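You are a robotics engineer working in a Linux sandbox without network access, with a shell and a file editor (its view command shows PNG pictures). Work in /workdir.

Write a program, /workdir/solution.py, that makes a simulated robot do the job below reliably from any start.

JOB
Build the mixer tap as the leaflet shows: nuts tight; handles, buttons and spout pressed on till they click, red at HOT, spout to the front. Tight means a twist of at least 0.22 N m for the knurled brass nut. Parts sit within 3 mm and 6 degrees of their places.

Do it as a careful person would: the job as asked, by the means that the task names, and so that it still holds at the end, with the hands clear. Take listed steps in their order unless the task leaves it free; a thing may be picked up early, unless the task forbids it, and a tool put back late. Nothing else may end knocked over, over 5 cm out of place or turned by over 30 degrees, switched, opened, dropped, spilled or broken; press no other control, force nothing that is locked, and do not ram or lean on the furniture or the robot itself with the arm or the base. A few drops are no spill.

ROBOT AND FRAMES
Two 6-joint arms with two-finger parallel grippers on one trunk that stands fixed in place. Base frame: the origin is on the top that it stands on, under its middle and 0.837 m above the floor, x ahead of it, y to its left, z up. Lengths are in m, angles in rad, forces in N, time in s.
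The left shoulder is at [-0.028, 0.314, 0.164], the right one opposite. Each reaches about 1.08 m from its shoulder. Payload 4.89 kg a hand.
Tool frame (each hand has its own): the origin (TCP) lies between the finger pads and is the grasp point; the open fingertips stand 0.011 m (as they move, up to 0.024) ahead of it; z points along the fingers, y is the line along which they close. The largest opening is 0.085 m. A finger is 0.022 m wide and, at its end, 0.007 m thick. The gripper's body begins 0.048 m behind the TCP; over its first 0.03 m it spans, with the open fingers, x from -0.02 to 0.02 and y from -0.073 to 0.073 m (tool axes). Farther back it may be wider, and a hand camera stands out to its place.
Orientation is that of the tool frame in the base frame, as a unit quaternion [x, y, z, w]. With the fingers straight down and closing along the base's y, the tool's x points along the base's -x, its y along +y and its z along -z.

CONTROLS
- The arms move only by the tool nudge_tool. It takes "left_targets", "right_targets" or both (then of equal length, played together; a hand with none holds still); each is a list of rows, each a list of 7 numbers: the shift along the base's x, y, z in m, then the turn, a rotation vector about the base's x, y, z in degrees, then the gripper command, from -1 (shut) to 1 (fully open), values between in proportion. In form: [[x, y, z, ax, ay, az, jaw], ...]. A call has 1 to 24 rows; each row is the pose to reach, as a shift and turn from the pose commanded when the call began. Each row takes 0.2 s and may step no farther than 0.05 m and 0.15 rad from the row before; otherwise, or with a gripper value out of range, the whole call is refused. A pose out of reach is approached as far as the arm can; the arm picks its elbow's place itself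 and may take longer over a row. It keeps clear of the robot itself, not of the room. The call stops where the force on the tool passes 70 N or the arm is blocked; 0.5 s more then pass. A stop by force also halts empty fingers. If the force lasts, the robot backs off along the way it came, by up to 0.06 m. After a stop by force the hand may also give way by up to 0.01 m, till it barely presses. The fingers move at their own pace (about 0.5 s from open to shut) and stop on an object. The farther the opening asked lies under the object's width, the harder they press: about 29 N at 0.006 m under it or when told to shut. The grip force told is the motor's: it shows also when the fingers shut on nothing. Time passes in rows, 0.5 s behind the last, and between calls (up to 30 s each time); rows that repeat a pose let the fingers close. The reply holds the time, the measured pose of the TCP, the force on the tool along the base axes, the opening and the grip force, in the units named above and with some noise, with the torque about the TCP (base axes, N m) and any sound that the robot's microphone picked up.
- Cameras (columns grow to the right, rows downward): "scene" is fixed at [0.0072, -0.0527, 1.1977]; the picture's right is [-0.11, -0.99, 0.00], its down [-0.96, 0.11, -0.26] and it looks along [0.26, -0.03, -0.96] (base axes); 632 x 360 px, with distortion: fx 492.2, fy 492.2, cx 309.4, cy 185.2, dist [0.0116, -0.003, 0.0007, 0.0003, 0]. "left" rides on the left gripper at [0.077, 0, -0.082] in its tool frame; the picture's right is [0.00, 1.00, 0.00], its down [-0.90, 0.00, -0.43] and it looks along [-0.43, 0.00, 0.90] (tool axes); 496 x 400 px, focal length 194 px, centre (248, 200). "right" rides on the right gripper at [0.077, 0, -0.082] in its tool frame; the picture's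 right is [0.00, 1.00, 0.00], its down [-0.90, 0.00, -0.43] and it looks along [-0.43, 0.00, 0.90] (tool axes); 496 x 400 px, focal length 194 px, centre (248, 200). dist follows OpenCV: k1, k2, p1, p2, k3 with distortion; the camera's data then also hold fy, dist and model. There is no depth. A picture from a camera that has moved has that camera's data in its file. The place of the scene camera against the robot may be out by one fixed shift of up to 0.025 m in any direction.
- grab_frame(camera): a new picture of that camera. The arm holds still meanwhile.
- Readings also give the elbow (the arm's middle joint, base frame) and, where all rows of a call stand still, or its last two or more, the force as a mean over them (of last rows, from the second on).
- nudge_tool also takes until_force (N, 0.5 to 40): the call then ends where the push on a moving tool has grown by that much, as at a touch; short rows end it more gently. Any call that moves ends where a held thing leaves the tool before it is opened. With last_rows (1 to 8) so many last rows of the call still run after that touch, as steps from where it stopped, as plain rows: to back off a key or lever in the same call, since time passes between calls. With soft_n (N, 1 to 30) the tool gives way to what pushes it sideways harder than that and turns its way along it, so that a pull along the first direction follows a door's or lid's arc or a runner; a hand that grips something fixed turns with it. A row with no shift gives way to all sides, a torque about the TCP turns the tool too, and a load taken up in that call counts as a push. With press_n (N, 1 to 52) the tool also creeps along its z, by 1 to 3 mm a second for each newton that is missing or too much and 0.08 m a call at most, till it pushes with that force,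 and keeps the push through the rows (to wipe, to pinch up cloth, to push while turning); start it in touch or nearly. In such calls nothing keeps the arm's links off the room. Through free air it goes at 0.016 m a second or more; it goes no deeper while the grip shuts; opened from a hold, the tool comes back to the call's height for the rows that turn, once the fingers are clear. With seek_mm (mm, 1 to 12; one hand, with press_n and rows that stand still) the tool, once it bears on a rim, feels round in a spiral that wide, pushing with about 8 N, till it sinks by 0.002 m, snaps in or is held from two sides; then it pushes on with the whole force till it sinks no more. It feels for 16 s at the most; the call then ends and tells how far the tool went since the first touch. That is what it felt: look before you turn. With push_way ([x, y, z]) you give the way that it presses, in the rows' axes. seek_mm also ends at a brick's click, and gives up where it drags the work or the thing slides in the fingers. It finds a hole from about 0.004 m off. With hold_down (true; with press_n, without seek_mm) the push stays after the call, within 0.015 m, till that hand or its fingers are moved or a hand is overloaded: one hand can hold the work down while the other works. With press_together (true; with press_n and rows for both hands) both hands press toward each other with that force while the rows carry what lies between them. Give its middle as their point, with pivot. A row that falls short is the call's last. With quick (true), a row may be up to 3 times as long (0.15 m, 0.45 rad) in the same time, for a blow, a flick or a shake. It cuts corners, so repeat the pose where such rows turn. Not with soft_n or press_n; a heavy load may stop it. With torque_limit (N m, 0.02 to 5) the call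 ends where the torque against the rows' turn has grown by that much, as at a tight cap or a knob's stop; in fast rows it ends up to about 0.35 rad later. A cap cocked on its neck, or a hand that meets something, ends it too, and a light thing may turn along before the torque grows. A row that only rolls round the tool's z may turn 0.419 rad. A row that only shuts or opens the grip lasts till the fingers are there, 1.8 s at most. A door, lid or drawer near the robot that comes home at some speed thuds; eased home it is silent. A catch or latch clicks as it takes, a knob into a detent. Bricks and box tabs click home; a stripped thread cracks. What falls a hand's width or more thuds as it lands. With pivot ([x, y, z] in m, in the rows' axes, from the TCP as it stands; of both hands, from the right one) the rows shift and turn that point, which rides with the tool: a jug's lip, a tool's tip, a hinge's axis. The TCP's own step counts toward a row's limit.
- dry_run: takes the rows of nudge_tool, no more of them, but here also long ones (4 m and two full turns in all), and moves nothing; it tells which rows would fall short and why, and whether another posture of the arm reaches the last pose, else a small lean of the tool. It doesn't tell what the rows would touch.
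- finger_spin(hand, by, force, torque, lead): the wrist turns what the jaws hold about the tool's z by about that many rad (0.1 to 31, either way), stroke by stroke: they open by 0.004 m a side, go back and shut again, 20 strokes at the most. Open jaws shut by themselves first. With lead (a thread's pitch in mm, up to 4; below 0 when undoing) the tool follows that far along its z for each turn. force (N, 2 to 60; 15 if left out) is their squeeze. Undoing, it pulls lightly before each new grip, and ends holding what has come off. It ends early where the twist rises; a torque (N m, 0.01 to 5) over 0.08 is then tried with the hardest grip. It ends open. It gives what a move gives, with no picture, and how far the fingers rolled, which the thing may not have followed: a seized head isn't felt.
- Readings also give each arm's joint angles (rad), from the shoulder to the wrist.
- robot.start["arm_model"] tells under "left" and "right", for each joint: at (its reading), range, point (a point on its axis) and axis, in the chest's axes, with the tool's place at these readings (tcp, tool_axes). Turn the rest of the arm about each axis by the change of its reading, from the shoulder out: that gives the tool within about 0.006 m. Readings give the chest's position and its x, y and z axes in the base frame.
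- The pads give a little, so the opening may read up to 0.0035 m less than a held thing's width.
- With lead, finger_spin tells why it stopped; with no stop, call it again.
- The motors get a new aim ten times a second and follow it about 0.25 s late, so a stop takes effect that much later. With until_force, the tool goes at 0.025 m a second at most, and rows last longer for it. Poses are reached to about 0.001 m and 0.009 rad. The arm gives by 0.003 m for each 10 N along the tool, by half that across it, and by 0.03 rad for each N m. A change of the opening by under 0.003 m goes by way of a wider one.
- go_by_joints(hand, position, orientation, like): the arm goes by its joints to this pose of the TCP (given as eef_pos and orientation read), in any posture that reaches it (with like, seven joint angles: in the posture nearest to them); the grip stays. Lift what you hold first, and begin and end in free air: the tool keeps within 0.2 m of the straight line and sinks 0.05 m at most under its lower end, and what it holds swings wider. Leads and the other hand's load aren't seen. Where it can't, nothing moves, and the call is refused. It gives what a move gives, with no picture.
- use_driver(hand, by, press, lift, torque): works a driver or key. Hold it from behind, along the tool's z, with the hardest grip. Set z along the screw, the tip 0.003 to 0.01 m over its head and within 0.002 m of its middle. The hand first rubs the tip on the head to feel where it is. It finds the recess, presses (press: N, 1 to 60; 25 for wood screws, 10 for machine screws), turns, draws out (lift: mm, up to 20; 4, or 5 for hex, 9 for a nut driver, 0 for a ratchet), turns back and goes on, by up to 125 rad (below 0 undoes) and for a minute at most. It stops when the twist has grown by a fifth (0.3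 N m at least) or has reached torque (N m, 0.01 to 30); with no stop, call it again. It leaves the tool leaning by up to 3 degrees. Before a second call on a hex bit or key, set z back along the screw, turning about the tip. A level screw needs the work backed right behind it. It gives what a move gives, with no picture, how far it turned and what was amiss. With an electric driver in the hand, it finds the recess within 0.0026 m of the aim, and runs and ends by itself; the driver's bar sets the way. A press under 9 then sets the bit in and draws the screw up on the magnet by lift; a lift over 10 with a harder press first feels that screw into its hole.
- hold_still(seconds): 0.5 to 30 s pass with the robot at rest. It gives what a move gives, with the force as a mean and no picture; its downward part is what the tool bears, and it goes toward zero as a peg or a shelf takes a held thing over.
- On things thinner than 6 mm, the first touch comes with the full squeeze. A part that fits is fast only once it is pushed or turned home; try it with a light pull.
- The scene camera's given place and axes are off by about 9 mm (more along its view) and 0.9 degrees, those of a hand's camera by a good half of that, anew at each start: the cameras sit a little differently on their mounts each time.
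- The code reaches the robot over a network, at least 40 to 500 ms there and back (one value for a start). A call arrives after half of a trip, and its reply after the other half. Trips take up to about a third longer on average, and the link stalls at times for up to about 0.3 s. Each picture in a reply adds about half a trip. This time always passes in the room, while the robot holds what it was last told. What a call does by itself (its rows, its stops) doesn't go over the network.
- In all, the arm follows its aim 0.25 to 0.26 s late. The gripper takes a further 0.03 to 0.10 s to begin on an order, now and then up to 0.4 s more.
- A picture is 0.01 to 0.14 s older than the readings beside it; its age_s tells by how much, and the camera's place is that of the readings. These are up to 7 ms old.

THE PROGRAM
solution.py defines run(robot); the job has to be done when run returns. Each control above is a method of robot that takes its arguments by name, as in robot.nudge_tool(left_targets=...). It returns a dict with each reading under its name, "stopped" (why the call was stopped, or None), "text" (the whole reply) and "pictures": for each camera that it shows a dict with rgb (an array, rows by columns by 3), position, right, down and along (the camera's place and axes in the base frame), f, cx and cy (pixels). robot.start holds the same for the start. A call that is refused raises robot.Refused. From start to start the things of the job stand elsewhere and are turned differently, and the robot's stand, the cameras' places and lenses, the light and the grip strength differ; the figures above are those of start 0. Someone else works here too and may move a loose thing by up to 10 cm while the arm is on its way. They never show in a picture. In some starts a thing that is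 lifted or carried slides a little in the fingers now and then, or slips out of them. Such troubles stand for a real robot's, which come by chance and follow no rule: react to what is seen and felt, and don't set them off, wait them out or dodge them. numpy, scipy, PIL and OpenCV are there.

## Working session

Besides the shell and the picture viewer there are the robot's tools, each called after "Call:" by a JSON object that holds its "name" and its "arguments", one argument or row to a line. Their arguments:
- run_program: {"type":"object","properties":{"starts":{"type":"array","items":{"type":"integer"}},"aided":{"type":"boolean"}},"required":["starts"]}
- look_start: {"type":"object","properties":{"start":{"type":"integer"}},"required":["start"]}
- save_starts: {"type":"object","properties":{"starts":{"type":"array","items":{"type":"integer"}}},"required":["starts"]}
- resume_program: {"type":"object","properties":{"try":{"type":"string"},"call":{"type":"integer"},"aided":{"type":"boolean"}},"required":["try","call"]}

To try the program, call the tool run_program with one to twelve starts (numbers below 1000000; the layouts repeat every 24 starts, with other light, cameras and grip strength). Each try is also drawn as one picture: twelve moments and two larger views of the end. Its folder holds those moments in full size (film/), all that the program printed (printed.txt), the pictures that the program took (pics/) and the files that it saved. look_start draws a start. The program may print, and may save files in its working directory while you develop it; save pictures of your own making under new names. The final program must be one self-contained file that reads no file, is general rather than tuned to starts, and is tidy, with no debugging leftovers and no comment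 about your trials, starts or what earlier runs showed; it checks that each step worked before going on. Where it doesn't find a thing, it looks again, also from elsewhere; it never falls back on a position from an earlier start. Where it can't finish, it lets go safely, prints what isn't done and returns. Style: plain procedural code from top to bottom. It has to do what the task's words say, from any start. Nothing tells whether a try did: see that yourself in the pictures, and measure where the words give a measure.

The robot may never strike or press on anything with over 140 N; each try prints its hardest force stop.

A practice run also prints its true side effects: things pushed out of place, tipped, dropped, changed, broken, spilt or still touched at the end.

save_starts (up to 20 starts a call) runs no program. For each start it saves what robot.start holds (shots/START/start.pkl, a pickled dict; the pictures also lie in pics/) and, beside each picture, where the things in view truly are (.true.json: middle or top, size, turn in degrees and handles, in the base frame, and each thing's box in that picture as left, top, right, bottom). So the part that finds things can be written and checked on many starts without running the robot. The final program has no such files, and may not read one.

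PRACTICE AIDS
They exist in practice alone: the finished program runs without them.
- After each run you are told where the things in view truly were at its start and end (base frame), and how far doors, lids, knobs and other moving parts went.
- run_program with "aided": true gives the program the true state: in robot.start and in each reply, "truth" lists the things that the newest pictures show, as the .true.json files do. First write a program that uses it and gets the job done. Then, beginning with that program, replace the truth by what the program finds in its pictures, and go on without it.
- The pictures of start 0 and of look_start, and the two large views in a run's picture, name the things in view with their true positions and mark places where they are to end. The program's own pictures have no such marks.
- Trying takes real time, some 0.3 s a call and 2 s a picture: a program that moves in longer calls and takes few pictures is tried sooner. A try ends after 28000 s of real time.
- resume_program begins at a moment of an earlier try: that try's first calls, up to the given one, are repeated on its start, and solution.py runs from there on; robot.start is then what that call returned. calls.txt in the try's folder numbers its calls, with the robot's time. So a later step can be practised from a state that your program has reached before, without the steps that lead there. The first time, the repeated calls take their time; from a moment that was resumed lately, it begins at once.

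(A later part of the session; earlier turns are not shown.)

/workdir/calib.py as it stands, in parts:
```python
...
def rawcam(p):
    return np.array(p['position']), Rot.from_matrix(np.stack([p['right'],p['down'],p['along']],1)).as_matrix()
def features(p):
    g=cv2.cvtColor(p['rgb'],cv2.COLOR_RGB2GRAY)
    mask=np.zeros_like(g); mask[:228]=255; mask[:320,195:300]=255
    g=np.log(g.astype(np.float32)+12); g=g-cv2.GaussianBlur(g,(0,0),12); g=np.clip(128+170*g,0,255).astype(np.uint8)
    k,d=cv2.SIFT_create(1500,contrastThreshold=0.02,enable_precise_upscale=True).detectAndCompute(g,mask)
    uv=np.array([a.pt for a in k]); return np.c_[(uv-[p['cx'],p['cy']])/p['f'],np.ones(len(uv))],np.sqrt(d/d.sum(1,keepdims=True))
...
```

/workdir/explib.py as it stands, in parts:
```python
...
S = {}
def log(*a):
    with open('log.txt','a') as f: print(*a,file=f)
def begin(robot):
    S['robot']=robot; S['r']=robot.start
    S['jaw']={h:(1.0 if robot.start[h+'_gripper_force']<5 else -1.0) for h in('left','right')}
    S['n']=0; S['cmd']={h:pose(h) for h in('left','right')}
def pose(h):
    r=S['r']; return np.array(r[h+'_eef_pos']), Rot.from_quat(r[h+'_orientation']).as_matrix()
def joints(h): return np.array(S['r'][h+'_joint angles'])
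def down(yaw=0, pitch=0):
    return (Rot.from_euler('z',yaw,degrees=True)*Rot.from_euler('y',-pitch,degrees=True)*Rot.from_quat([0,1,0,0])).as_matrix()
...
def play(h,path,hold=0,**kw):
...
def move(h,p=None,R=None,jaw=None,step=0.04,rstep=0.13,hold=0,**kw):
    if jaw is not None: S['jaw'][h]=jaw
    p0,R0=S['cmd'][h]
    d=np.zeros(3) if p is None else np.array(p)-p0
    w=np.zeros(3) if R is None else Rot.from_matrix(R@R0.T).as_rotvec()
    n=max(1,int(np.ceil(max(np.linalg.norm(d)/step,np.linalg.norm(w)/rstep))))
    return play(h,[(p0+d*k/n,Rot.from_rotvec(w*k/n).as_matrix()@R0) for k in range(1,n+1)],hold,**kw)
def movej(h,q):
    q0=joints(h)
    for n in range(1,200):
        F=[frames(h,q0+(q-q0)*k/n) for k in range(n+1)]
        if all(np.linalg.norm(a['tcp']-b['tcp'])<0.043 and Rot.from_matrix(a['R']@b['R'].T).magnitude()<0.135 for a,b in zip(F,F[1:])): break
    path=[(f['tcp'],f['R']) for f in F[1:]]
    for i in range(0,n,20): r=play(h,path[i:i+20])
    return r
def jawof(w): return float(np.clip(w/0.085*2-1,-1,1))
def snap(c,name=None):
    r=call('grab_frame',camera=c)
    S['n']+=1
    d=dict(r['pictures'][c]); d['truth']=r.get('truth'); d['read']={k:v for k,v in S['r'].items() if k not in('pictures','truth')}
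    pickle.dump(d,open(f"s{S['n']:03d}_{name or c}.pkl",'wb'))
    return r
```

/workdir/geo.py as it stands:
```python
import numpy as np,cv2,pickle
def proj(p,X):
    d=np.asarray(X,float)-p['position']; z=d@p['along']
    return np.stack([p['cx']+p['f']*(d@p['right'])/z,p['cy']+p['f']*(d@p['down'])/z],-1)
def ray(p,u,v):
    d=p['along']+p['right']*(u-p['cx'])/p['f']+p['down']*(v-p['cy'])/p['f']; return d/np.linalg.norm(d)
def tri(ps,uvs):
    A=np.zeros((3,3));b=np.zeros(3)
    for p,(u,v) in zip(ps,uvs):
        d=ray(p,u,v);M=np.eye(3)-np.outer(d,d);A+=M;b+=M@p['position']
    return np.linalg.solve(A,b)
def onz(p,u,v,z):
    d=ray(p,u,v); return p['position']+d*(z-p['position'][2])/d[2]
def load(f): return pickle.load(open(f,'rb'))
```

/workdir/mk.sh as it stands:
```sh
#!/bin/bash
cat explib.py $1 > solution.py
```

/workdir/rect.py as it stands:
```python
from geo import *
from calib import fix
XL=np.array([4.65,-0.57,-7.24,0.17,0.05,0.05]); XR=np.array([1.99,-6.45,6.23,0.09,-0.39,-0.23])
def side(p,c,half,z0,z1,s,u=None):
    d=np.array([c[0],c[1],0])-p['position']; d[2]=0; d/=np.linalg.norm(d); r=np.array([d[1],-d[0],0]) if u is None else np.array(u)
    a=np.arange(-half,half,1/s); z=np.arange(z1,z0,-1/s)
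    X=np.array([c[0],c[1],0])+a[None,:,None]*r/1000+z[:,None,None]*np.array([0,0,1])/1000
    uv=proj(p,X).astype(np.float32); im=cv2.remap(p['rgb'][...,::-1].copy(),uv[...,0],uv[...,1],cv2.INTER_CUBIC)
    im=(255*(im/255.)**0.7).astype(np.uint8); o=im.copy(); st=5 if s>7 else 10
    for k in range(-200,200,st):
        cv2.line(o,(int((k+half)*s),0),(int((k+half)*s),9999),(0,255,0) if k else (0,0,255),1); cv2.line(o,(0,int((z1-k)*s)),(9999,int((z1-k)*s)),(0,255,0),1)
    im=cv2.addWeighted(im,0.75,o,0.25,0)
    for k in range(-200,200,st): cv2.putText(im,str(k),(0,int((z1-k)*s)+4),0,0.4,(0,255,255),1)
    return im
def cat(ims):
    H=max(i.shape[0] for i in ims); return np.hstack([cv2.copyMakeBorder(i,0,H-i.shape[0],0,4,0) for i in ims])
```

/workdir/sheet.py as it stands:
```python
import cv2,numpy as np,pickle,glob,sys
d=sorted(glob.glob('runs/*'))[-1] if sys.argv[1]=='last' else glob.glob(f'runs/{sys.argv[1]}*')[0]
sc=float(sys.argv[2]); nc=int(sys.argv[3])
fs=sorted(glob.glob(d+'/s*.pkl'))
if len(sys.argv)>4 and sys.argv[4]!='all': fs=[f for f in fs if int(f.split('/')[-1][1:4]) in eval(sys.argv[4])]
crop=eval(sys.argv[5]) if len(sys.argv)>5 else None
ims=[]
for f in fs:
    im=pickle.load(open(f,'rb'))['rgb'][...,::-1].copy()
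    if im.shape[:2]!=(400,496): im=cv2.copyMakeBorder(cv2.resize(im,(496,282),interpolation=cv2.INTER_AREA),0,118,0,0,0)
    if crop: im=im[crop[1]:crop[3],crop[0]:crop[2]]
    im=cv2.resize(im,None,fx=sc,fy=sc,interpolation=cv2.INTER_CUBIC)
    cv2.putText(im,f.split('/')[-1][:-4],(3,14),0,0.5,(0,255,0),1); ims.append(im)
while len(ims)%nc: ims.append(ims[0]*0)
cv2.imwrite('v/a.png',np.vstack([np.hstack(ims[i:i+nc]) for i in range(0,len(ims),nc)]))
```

View /workdir/v/a.png

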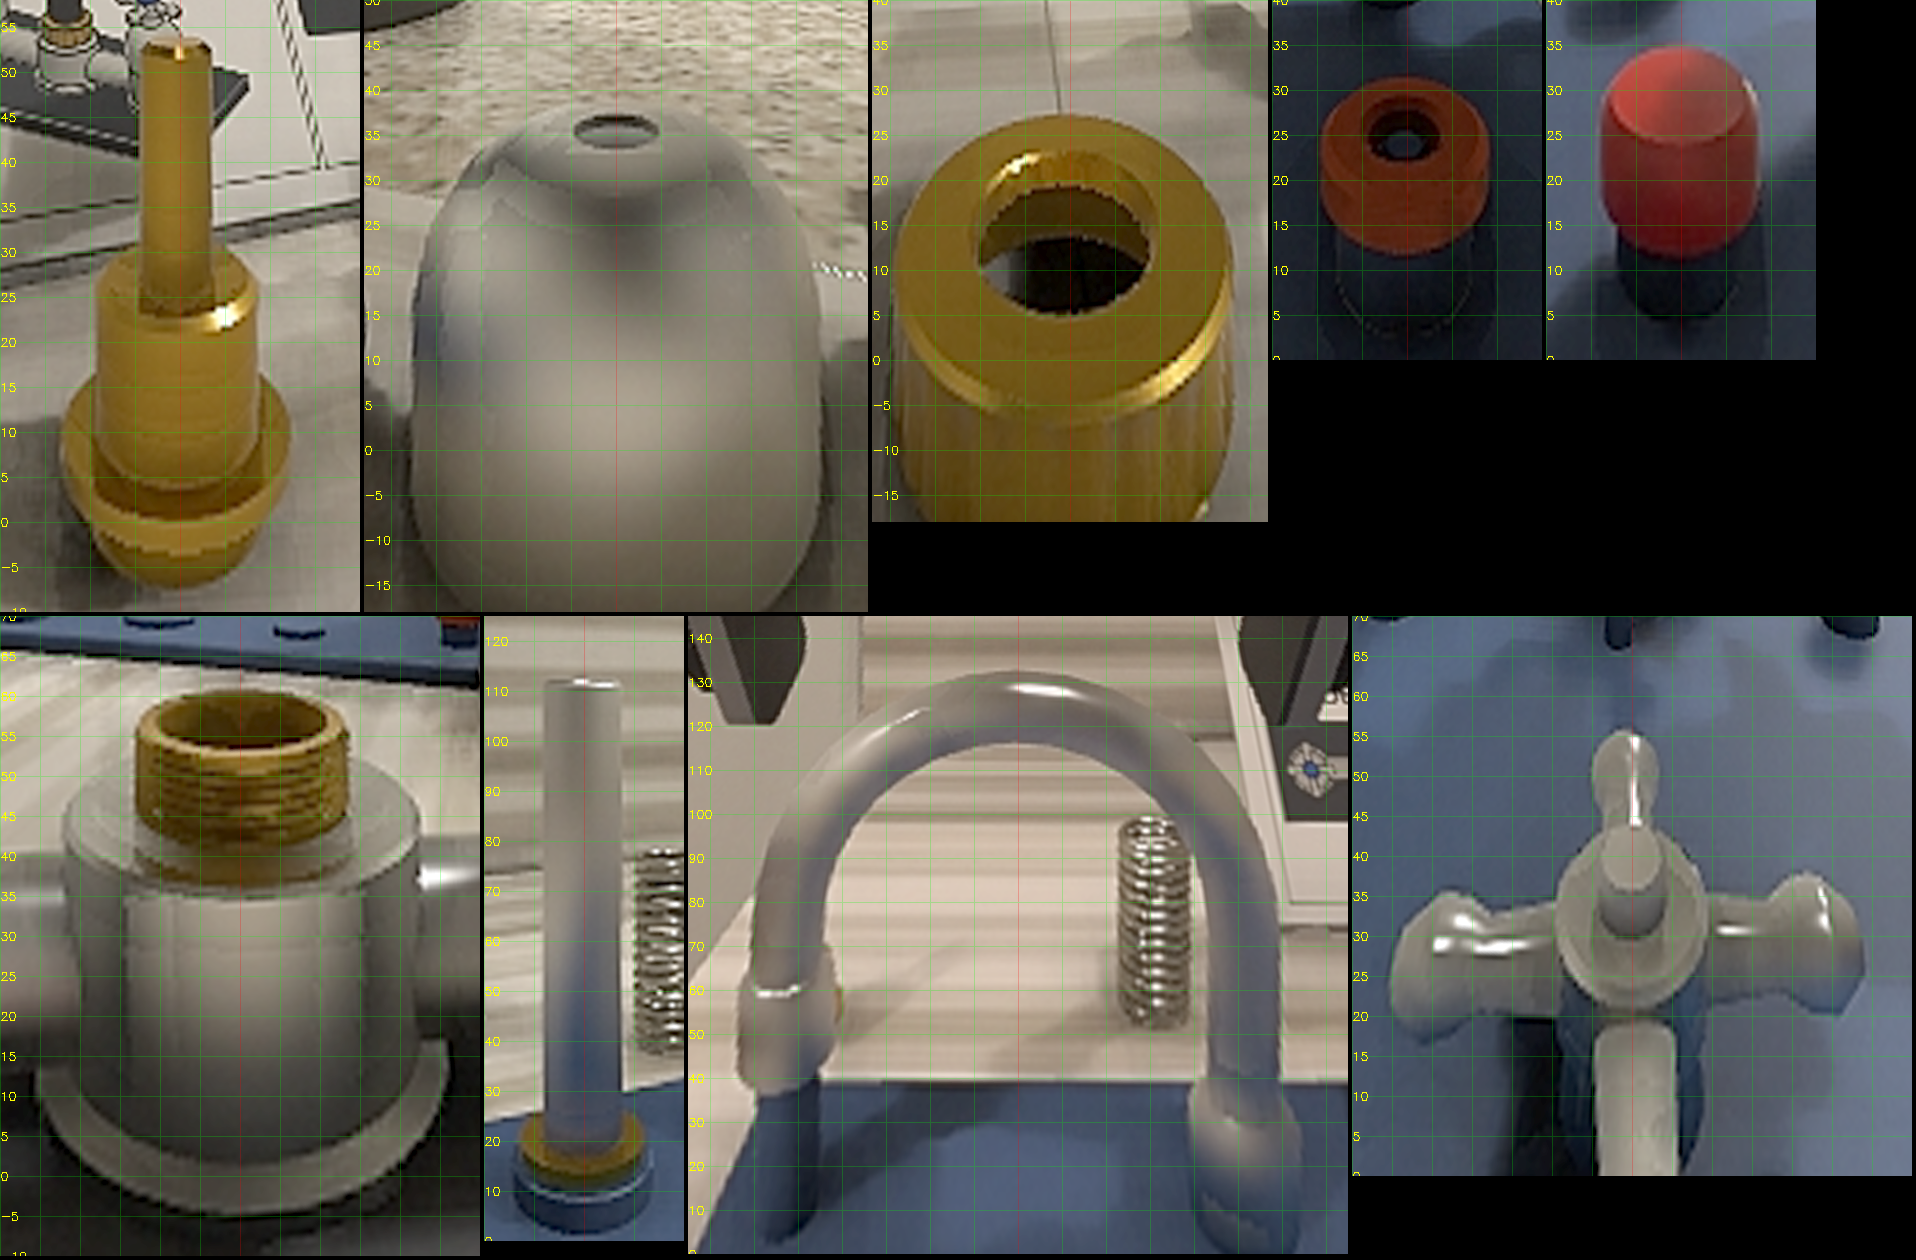

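```bash
cd /workdir
cat >> explib.py <<'E'
def setjaw(h,w,n=3):
    S['jaw'][h]=jawof(w); return play(h,[S['cmd'][h]]*n)
def settle(h,p,tol=0.0004,tries=5):
    for k in range(tries):
        e=np.array(p)-pose(h)[0]
        if np.linalg.norm(e[:2])<tol and abs(e[2])<2*tol: break
        move(h,S['cmd'][h][0]+e*0.8)
def travel(h,p,R,z=0.2):
    p0=S['cmd'][h][0]; move(h,[p0[0],p0[1],max(z,p0[2])]); move(h,[p[0],p[1],max(z,p[2])],R); return move(h,p,R,step=0.025)
def ext(w): return 0.024-0.0565*(1-np.sqrt(1-((w/2-0.0065)/0.0565)**2))
def park_right():
    p,R=pose('right'); move('right',[p[0],p[1],0.36])
    q=joints('right'); q[0]=np.radians(-165); q[6]=0; movej('right',q)
def say(tag,h):
    r=S['r']; log(tag,'t',r['clock'],'p',np.round(np.array(r[h+'_eef_pos'])*1000,1),'F',r[h+'_wrist_force'],'T',r[h+'_torque'],'w',r[h+'_grip_width'],r[h+'_gripper_force'],{k:v for k,v in r.items() if not k.startswith(('left_','right_','chest','head','left joints','right joints')) and k not in('text','clock','truth','pictures') and v is not None})
def tr(r,name):
    log('   truth',[(t['centre'],t['tilt'],t['yaw']) for t in r['truth'] if name in t['name']])
E
cat > e1.py <<'E'
C=np.array([0.2634,-0.0424]); U=np.array([np.cos(np.radians(22)),np.sin(np.radians(22))])
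def run(robot):
    begin(robot); h='left'
    park_right()
    for w in [0.085,0.06,0.044,0.036,0.018,0.0]:
        setjaw(h,w); travel(h,[0.39,-0.15,0.032],down(-60),0.15 if w>0.08 else 0.03)
        move(h,[0.39,-0.15,0.005],step=0.001,until_force=3); say('touch %.3f'%w,h)
        move(h,[0.39,-0.15,0.032])
    for k,y in enumerate([-0.285,-0.345,-0.405]):
        setjaw(h,0.03); R=down(-90)
        travel(h,[0.247,y,0.0215+0.024],R,0.13); settle(h,[0.247,y,0.0215+0.024]); snap(h,'pre')
        setjaw(h,0.012,4); say('grip',h)
        move(h,[0.247,y,0.1]); tr(snap(h,'held'),'seal'); say('lift',h)
        s=C+U*0.074*(k-1)+[0,0.001*k]
        travel(h,[*s,0.09],down(-68),0.13); settle(h,[*s,0.088]); tr(snap(h,'over'),'seal'); say('over',h)
        move(h,[*s,0.076],step=0.001,until_force=3); say('down',h)
        setjaw(h,0.028); move(h,[*s,0.1]); tr(snap(h,'in'),'seal')
E
./mk.sh e1.py
```

```text
(no output)
```

Call:
{"name": "run_program", "arguments": {
  "starts": [0],
  "aided": true
}}

```text
start 0: the program ran to its end; ended at 129 s after 110 calls; force stops 0; side effects: none; picture: runs/011_start0/film.png
truly, at the start (base frame, m): mixer body middle [0.263, -0.043, 0.028], turned 22.0 degrees; orange seal middle [0.247, -0.285, 0.022], turned -90.0 degrees; orange seal middle [0.247, -0.345, 0.022], turned -90.0 degrees; orange seal middle [0.247, -0.405, 0.022], turned -90.0 degrees; valve cartridge middle [0.498, -0.222, 0.026], turned -35.0 degrees; bell cover middle [0.216, -0.222, 0.017], turned 90.0 degrees; valve cartridge middle [0.497, -0.554, 0.026], turned -127.0 degrees; bell cover middle [0.474, -0.154, 0.017], turned 55.0 degrees; riser pipe middle [0.442, -0.38, 0.061], turned -90.0 degrees; coil spring middle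 [0.512, -0.439, 0.03], turned -122.0 degrees; black collar middle [0.188, -0.553, 0.005], turned 112.0 degrees; knurled brass nut middle [0.437, -0.073, 0.007], turned 94.0 degrees; knurled brass nut middle [0.295, -0.439, 0.017], turned 117.0 degrees; knurled brass nut middle [0.189, -0.38, 0.007], turned -123.0 degrees; cross handle middle [0.377, -0.441, 0.025], turned -90.0 degrees; cross handle middle [0.371, -0.535, 0.025], turned -73.0 degrees
truly, at the end (base frame, m): mixer body middle [0.263, -0.043, 0.028], turned 22.0 degrees; orange seal middle [0.194, -0.071, 0.05], turned -63.0 degrees; orange seal middle [0.263, -0.042, 0.05], turned -65.0 degrees; orange seal middle [0.333, -0.013, 0.049], turned -71.0 degrees; valve cartridge middle [0.498, -0.222, 0.026], turned -35.0 degrees; bell cover middle [0.216, -0.222, 0.017], turned 90.0 degrees; valve cartridge middle [0.497, -0.554, 0.026], turned -127.0 degrees; bell cover middle [0.474, -0.154, 0.017], turned 55.0 degrees; riser pipe middle [0.442, -0.38, 0.061], turned -90.0 degrees; coil spring middle [0.512, -0.439, 0.03], turned -122.0 degrees; black collar middle [0.188, -0.553, 0.005], turned 112.0 degrees; knurled brass nut middle [0.437, -0.073, 0.007], turned 94.0 degrees; knurled brass nut middle [0.295, -0.439, 0.017], turned 117.0 degrees; knurled brass nut middle [0.189, -0.38, 0.007], turned -123.0 degrees; cross handle middle [0.377, -0.441, 0.025], turned -90.0 degrees; red button middle [0.247, -0.465, 0.024], turned -90.0 degrees
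```

```bash
cd /workdir; cat $(ls -d runs/* | tail -1)/log.txt; python3 sheet.py last 2 6 all "(168,160,328,320)"
```

```text
STOP stopped in row 23 (left hand): the force on the tool changed by as much as was asked; the commanded pose now lies on the row's line, as far along as the tool got
touch 0.085 t 18.2 p [ 390.5 -150.    10.9] F [0.5, 0.5, 1.0] T [-0.01, 0.03, 0.01] w 0.0851 0.0 {'stopped': "stopped in row 23 (left hand): the force on the tool changed by as much as was asked; the commanded pose now lies on the row's line, as far along as the tool got", 'stopped in row 23 (left hand)': "the force on the tool changed by as much as was asked; the commanded pose now lies on the row's line, as far along as the tool got"}
STOP stopped in row 16 (left hand): the force on the tool changed by as much as was asked; the commanded pose now lies on the row's line, as far along as the tool got
touch 0.060 t 26.6 p [ 389.5 -149.3   18.9] F [0.0, -0.2, 0.6] T [-0.01, -0.01, 0.01] w 0.0602 0.0 {'stopped': "stopped in row 16 (left hand): the force on the tool changed by as much as was asked; the commanded pose now lies on the row's line, as far along as the tool got", 'stopped in row 16 (left hand)': "the force on the tool changed by as much as was asked; the commanded pose now lies on the row's line, as far along as the tool got"}
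STOP stopped in row 12 (left hand): the force on the tool changed by as much as was asked; the commanded pose now lies on the row's line, as far along as the tool got
touch 0.044 t 34.1 p [ 390.7 -150.5   22.1] F [0.2, 1.0, 1.2] T [-0.02, 0.02, 0.0] w 0.0444 0.0 {'stopped': "stopped in row 12 (left hand): the force on the tool changed by as much as was asked; the commanded pose now lies on the row's line, as far along as the tool got", 'stopped in row 12 (left hand)': "the force on the tool changed by as much as was asked; the commanded pose now lies on the row's line, as far along as the tool got"}
STOP stopped in row 11 (left hand): the force on the tool changed by as much as was asked; the commanded pose now lies on the row's line, as far along as the tool got
touch 0.036 t 41.5 p [ 389.2 -150.    23.1] F [-0.2, 0.1, 0.6] T [-0.02, 0.01, 0.0] w 0.0362 0.1 {'stopped': "stopped in row 11 (left hand): the force on the tool changed by as much as was asked; the commanded pose now lies on the row's line, as far along as the tool got", 'stopped in row 11 (left hand)': "the force on the tool changed by as much as was asked; the commanded pose now lies on the row's line, as far along as the tool got"}
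STOP stopped in row 11 (left hand): the force on the tool changed by as much as was asked; the commanded pose now lies on the row's line, as far along as the tool got
touch 0.018 t 48.8 p [ 390.3 -149.5   24.1] F [-0.2, -0.4, 1.1] T [0.05, -0.06, 0.03] w 0.0184 0.1 {'stopped': "stopped in row 11 (left hand): the force on the tool changed by as much as was asked; the commanded pose now lies on the row's line, as far along as the tool got", 'stopped in row 11 (left hand)': "the force on the tool changed by as much as was asked; the commanded pose now lies on the row's line, as far along as the tool got"}
STOP stopped in row 10 (left hand): the force on the tool changed by as much as was asked; the commanded pose now lies on the row's line, as far along as the tool got
touch 0.000 t 56.0 p [ 390.  -150.7   23.9] F [0.1, 0.3, 0.6] T [-0.04, 0.01, -0.02] w 0.0001 21.1 {'stopped': "stopped in row 10 (left hand): the force on the tool changed by as much as was asked; the commanded pose now lies on the row's line, as far along as the tool got", 'stopped in row 10 (left hand)': "the force on the tool changed by as much as was asked; the commanded pose now lies on the row's line, as far along as the tool got"}
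grip t 67.4 p [ 246.7 -285.    45.7] F [0.1, -0.2, 0.7] T [0.02, 0.01, 0.0] w 0.0178 19.7 {}
   truth [([0.246, -0.285, 0.077], 1, -90.0), ([0.247, -0.345, 0.022], 0, -90.0), ([0.247, -0.405, 0.022], 0, -90.0)]
lift t 68.4 p [ 245.7 -284.8   99.7] F [0.0, 0.1, -0.1] T [0.02, -0.02, 0.01] w 0.0178 19.8 {}
   truth [([0.195, -0.07, 0.066], 1, -68.0), ([0.247, -0.345, 0.022], 0, -90.0)]
over t 76.3 p [194.7 -69.9  88.6] F [0.5, 1.0, 0.0] T [-0.01, 0.01, 0.01] w 0.0178 19.9 {}
STOP stopped in row 9 (left hand): the force on the tool changed by as much as was asked; the commanded pose now lies on the row's line, as far along as the tool got
down t 78.8 p [194.8 -69.8  82.2] F [-1.0, -0.5, 0.3] T [0.0, -0.02, 0.03] w 0.0178 19.4 {'stopped': "stopped in row 9 (left hand): the force on the tool changed by as much as was asked; the commanded pose now lies on the row's line, as far along as the tool got", 'stopped in row 9 (left hand)': "the force on the tool changed by as much as was asked; the commanded pose now lies on the row's line, as far along as the tool got"}
   truth [([0.194, -0.071, 0.05], 43, -63.0), ([0.247, -0.345, 0.022], 0, -90.0)]
grip t 89.1 p [ 246.9 -345.3   46. ] F [0.2, -1.0, -0.8] T [-0.02, -0.04, -0.01] w 0.0176 20.0 {}
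   truth [([0.194, -0.071, 0.05], 43, -63.0), ([0.248, -0.345, 0.077], 3, -90.0), ([0.247, -0.405, 0.022], 0, -90.0)]
lift t 90.1 p [ 248.2 -345.6   99.7] F [-0.1, -0.2, 0.7] T [0.0, 0.02, -0.01] w 0.0176 20.1 {}
   truth [([0.194, -0.071, 0.05], 43, -63.0), ([0.264, -0.041, 0.066], 3, -68.0)]
over t 98.7 p [264.  -40.8  89. ] F [0.6, 0.9, 0.5] T [-0.03, 0.01, 0.0] w 0.0176 20.2 {}
STOP stopped in row 9 (left hand): the force on the tool changed by as much as was asked; the commanded pose now lies on the row's line, as far along as the tool got
down t 101.3 p [263.3 -41.3  81.8] F [-0.4, 0.3, 0.3] T [0.02, 0.01, 0.02] w 0.0176 20.0 {'stopped': "stopped in row 9 (left hand): the force on the tool changed by as much as was asked; the commanded pose now lies on the row's line, as far along as the tool got", 'stopped in row 9 (left hand)': "the force on the tool changed by as much as was asked; the commanded pose now lies on the row's line, as far along as the tool got"}
   truth [([0.194, -0.071, 0.05], 43, -63.0), ([0.263, -0.042, 0.05], 37, -65.0)]
grip t 115.5 p [ 247.4 -404.5   45.5] F [0.1, 0.5, -0.2] T [0.0, -0.01, 0.02] w 0.0174 20.3 {}
   truth [([0.194, -0.071, 0.05], 43, -63.0), ([0.263, -0.042, 0.05], 37, -65.0), ([0.247, -0.406, 0.077], 0, -90.0)]
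lift t 116.5 p [ 247.4 -404.9  100.8] F [0.1, 0.2, -1.2] T [0.01, 0.02, 0.0] w 0.0174 19.7 {}
   truth [([0.194, -0.071, 0.05], 43, -63.0), ([0.263, -0.042, 0.05], 37, -65.0), ([0.332, -0.013, 0.064], 0, -68.0)]
over t 123.8 p [331.9 -12.5  87.3] F [-0.4, -0.2, 0.0] T [-0.01, 0.01, -0.02] w 0.0174 19.8 {}
STOP stopped in row 8 (left hand): the force on the tool changed by as much as was asked; the commanded pose now lies on the row's line, as far along as the tool got
down t 126.2 p [332.4 -12.3  82.5] F [0.2, -0.1, 0.4] T [0.01, -0.01, -0.01] w 0.0174 19.9 {'stopped': "stopped in row 8 (left hand): the force on the tool changed by as much as was asked; the commanded pose now lies on the row's line, as far along as the tool got", 'stopped in row 8 (left hand)': "the force on the tool changed by as much as was asked; the commanded pose now lies on the row's line, as far along as the tool got"}
   truth [([0.194, -0.071, 0.05], 43, -63.0), ([0.263, -0.042, 0.05], 37, -65.0), ([0.333, -0.013, 0.049], 34, -71.0)]
```

View /workdir/v/a.png

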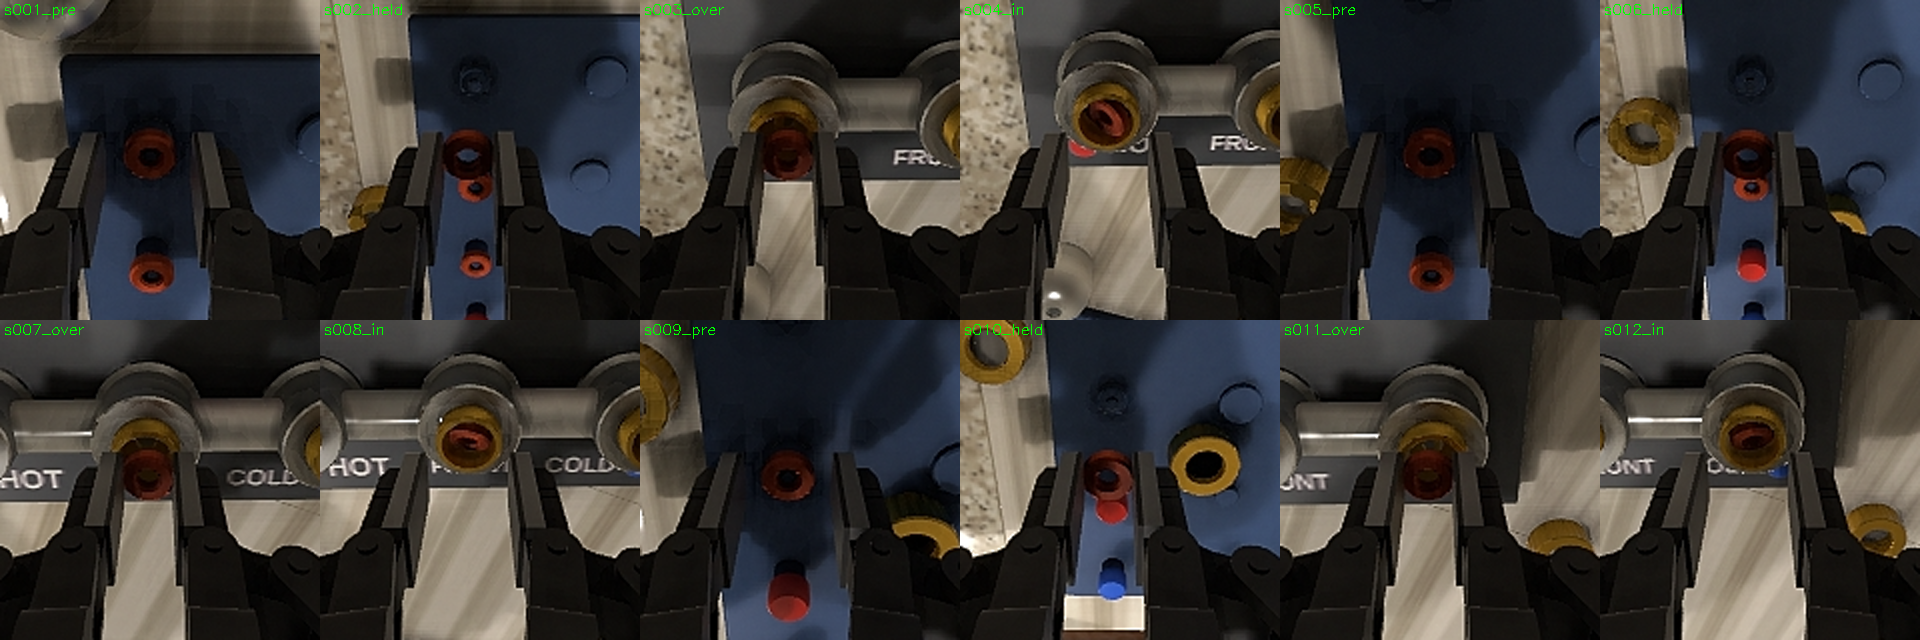

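```bash
cd /workdir
cat > t_cal.py <<'E'
from calib import *
from geo import load
import glob
np.set_printoptions(suppress=True,linewidth=200,precision=2)
def prep(ps):
    F=[features(p) for p in ps]; C=[rawcam(p) for p in ps]; I,J,A,B=[],[],[],[]
    for i in range(len(ps)):
        for j in range(i):
            for a,b in cv2.BFMatcher().knnMatch(F[i][1],F[j][1],k=2):
                if a.distance<0.8*b.distance: I.append(i);J.append(j);A.append(F[i][0][a.queryIdx]);B.append(F[j][0][a.trainIdx])
    return (*map(np.array,(I,J,A,B)),np.array([c[0] for c in C]),np.array([c[1] for c in C]))
def solve(D,free,pp=0,plane=False):
    I,J,A,B,P,R=D
    def gaps(x):
        x=np.r_[x,np.zeros(10-len(x))]
        Pc=P+R@x[:3]/1000; Rc=R@Rot.from_rotvec(np.radians(x[3:6])).as_matrix()
        def und(A):
            a=(A[:,:2]+(pp+x[6:8])/193.5)*(1+x[8]/100); a=a*(1+x[9]/100*(a*a).sum(1,keepdims=True)); return np.c_[a,A[:,2]]
        a=np.einsum('nij,nj->ni',Rc[I],und(A)); b=np.einsum('nij,nj->ni',Rc[J],und(B)); n=np.cross(a,b); nn=(n*n).sum(1); d=Pc[J]-Pc[I]
        s=(np.cross(d,b)*n).sum(1)/nn; t=(np.cross(d,a)*n).sum(1)/nn
        return (d*n).sum(1)/np.sqrt(nn)/np.hypot(s,t)*193.5,(Pc[I]+a*s[:,None]+Pc[J]+b*t[:,None])/2,np.minimum(s,t),np.sqrt(nn)/np.linalg.norm(a,axis=1)/np.linalg.norm(b,axis=1)
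    x=np.zeros(free)
    for gate,sc in [(15,4),(4,1),(1.5,0.3),(1,0.2)]:
        e,X,dep,sn=gaps(x); ok=(abs(e)<gate)&(dep>0.07)&(dep<0.7)&(X[:,2]>-0.03); g=ok&(X[:,0]<0.13)&(abs(X[:,2])<0.004)&(gate<2)
        def res(x):
            e,X,dep,sn=gaps(x); return np.r_[e[ok],(X[:,2]*sn/dep*140)[g]*plane,x[:3]*0.02,x[3:]*0.1]
        r=least_squares(res,x,loss='cauchy',f_scale=sc); x=r.x
    e,X,dep,sn=gaps(x); print(free,pp,plane,'cost %.2f'%r.cost,x,'granite z %.2f'%(np.median(X[g,2])*1000))
for s in [0,2]:
  for h in 'LR':
    D=prep([load(f) for f in sorted(glob.glob(f'runs/009_start{s}/s*cal{h}.pkl'))]); print(s,h)
    solve(D,6);solve(D,6,0.5);solve(D,6,0.5,True);solve(D,10,0,True)
E
python3 t_cal.py
```

```text
0 L
6 0 False cost 14.45 [ 4.65 -0.57 -7.24  0.17  0.05  0.05] granite z 0.64
6 0.5 False cost 13.81 [ 3.83 -1.22 -7.27  0.18  0.07  0.06] granite z 0.59
6 0.5 True cost 16.47 [ 3.78 -1.43 -7.17  0.17  0.08  0.06] granite z 0.24
10 0 True cost 16.46 [ 3.94 -1.38 -7.2   0.16  0.08  0.06  0.4   0.45 -0.02  0.  ] granite z 0.23
0 R
6 0 False cost 18.04 [ 1.99 -6.45  6.23  0.09 -0.39 -0.23] granite z 0.09
6 0.5 False cost 17.68 [ 1.28 -7.04  6.35  0.13 -0.38 -0.24] granite z -0.19
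6 0.5 True cost 19.68 [ 1.28 -6.94  6.25  0.14 -0.39 -0.24] granite z -0.07
10 0 True cost 19.52 [ 0.93 -6.9   5.73  0.17 -0.36 -0.25  0.67  0.58 -0.12 -0.08] granite z -0.09
2 L
6 0 False cost 20.21 [ -2.82  -0.62 -14.87  -0.25   0.27   0.32] granite z 0.90
6 0.5 False cost 19.25 [ -3.73  -1.32 -14.88  -0.24   0.29   0.32] granite z 0.90
6 0.5 True cost 22.76 [ -3.91  -1.59 -14.57  -0.25   0.32   0.32] granite z 0.32
10 0 True cost 22.27 [ -4.16  -2.1  -15.86  -0.29   0.33   0.31   0.62   0.67  -0.41   0.  ] granite z 0.36
2 R
6 0 False cost 14.92 [ 2.06 -4.57 14.12 -0.29  0.04  0.17] granite z 0.78
6 0.5 False cost 14.80 [ 1.32 -5.12 14.26 -0.24  0.05  0.17] granite z 0.54
6 0.5 True cost 16.91 [ 1.43 -5.34 14.43 -0.25  0.02  0.18] granite z 0.15
10 0 True cost 16.95 [ 1.55 -5.4  14.2  -0.27  0.02  0.18  0.44  0.49 -0.08  0.01] granite z 0.16
```

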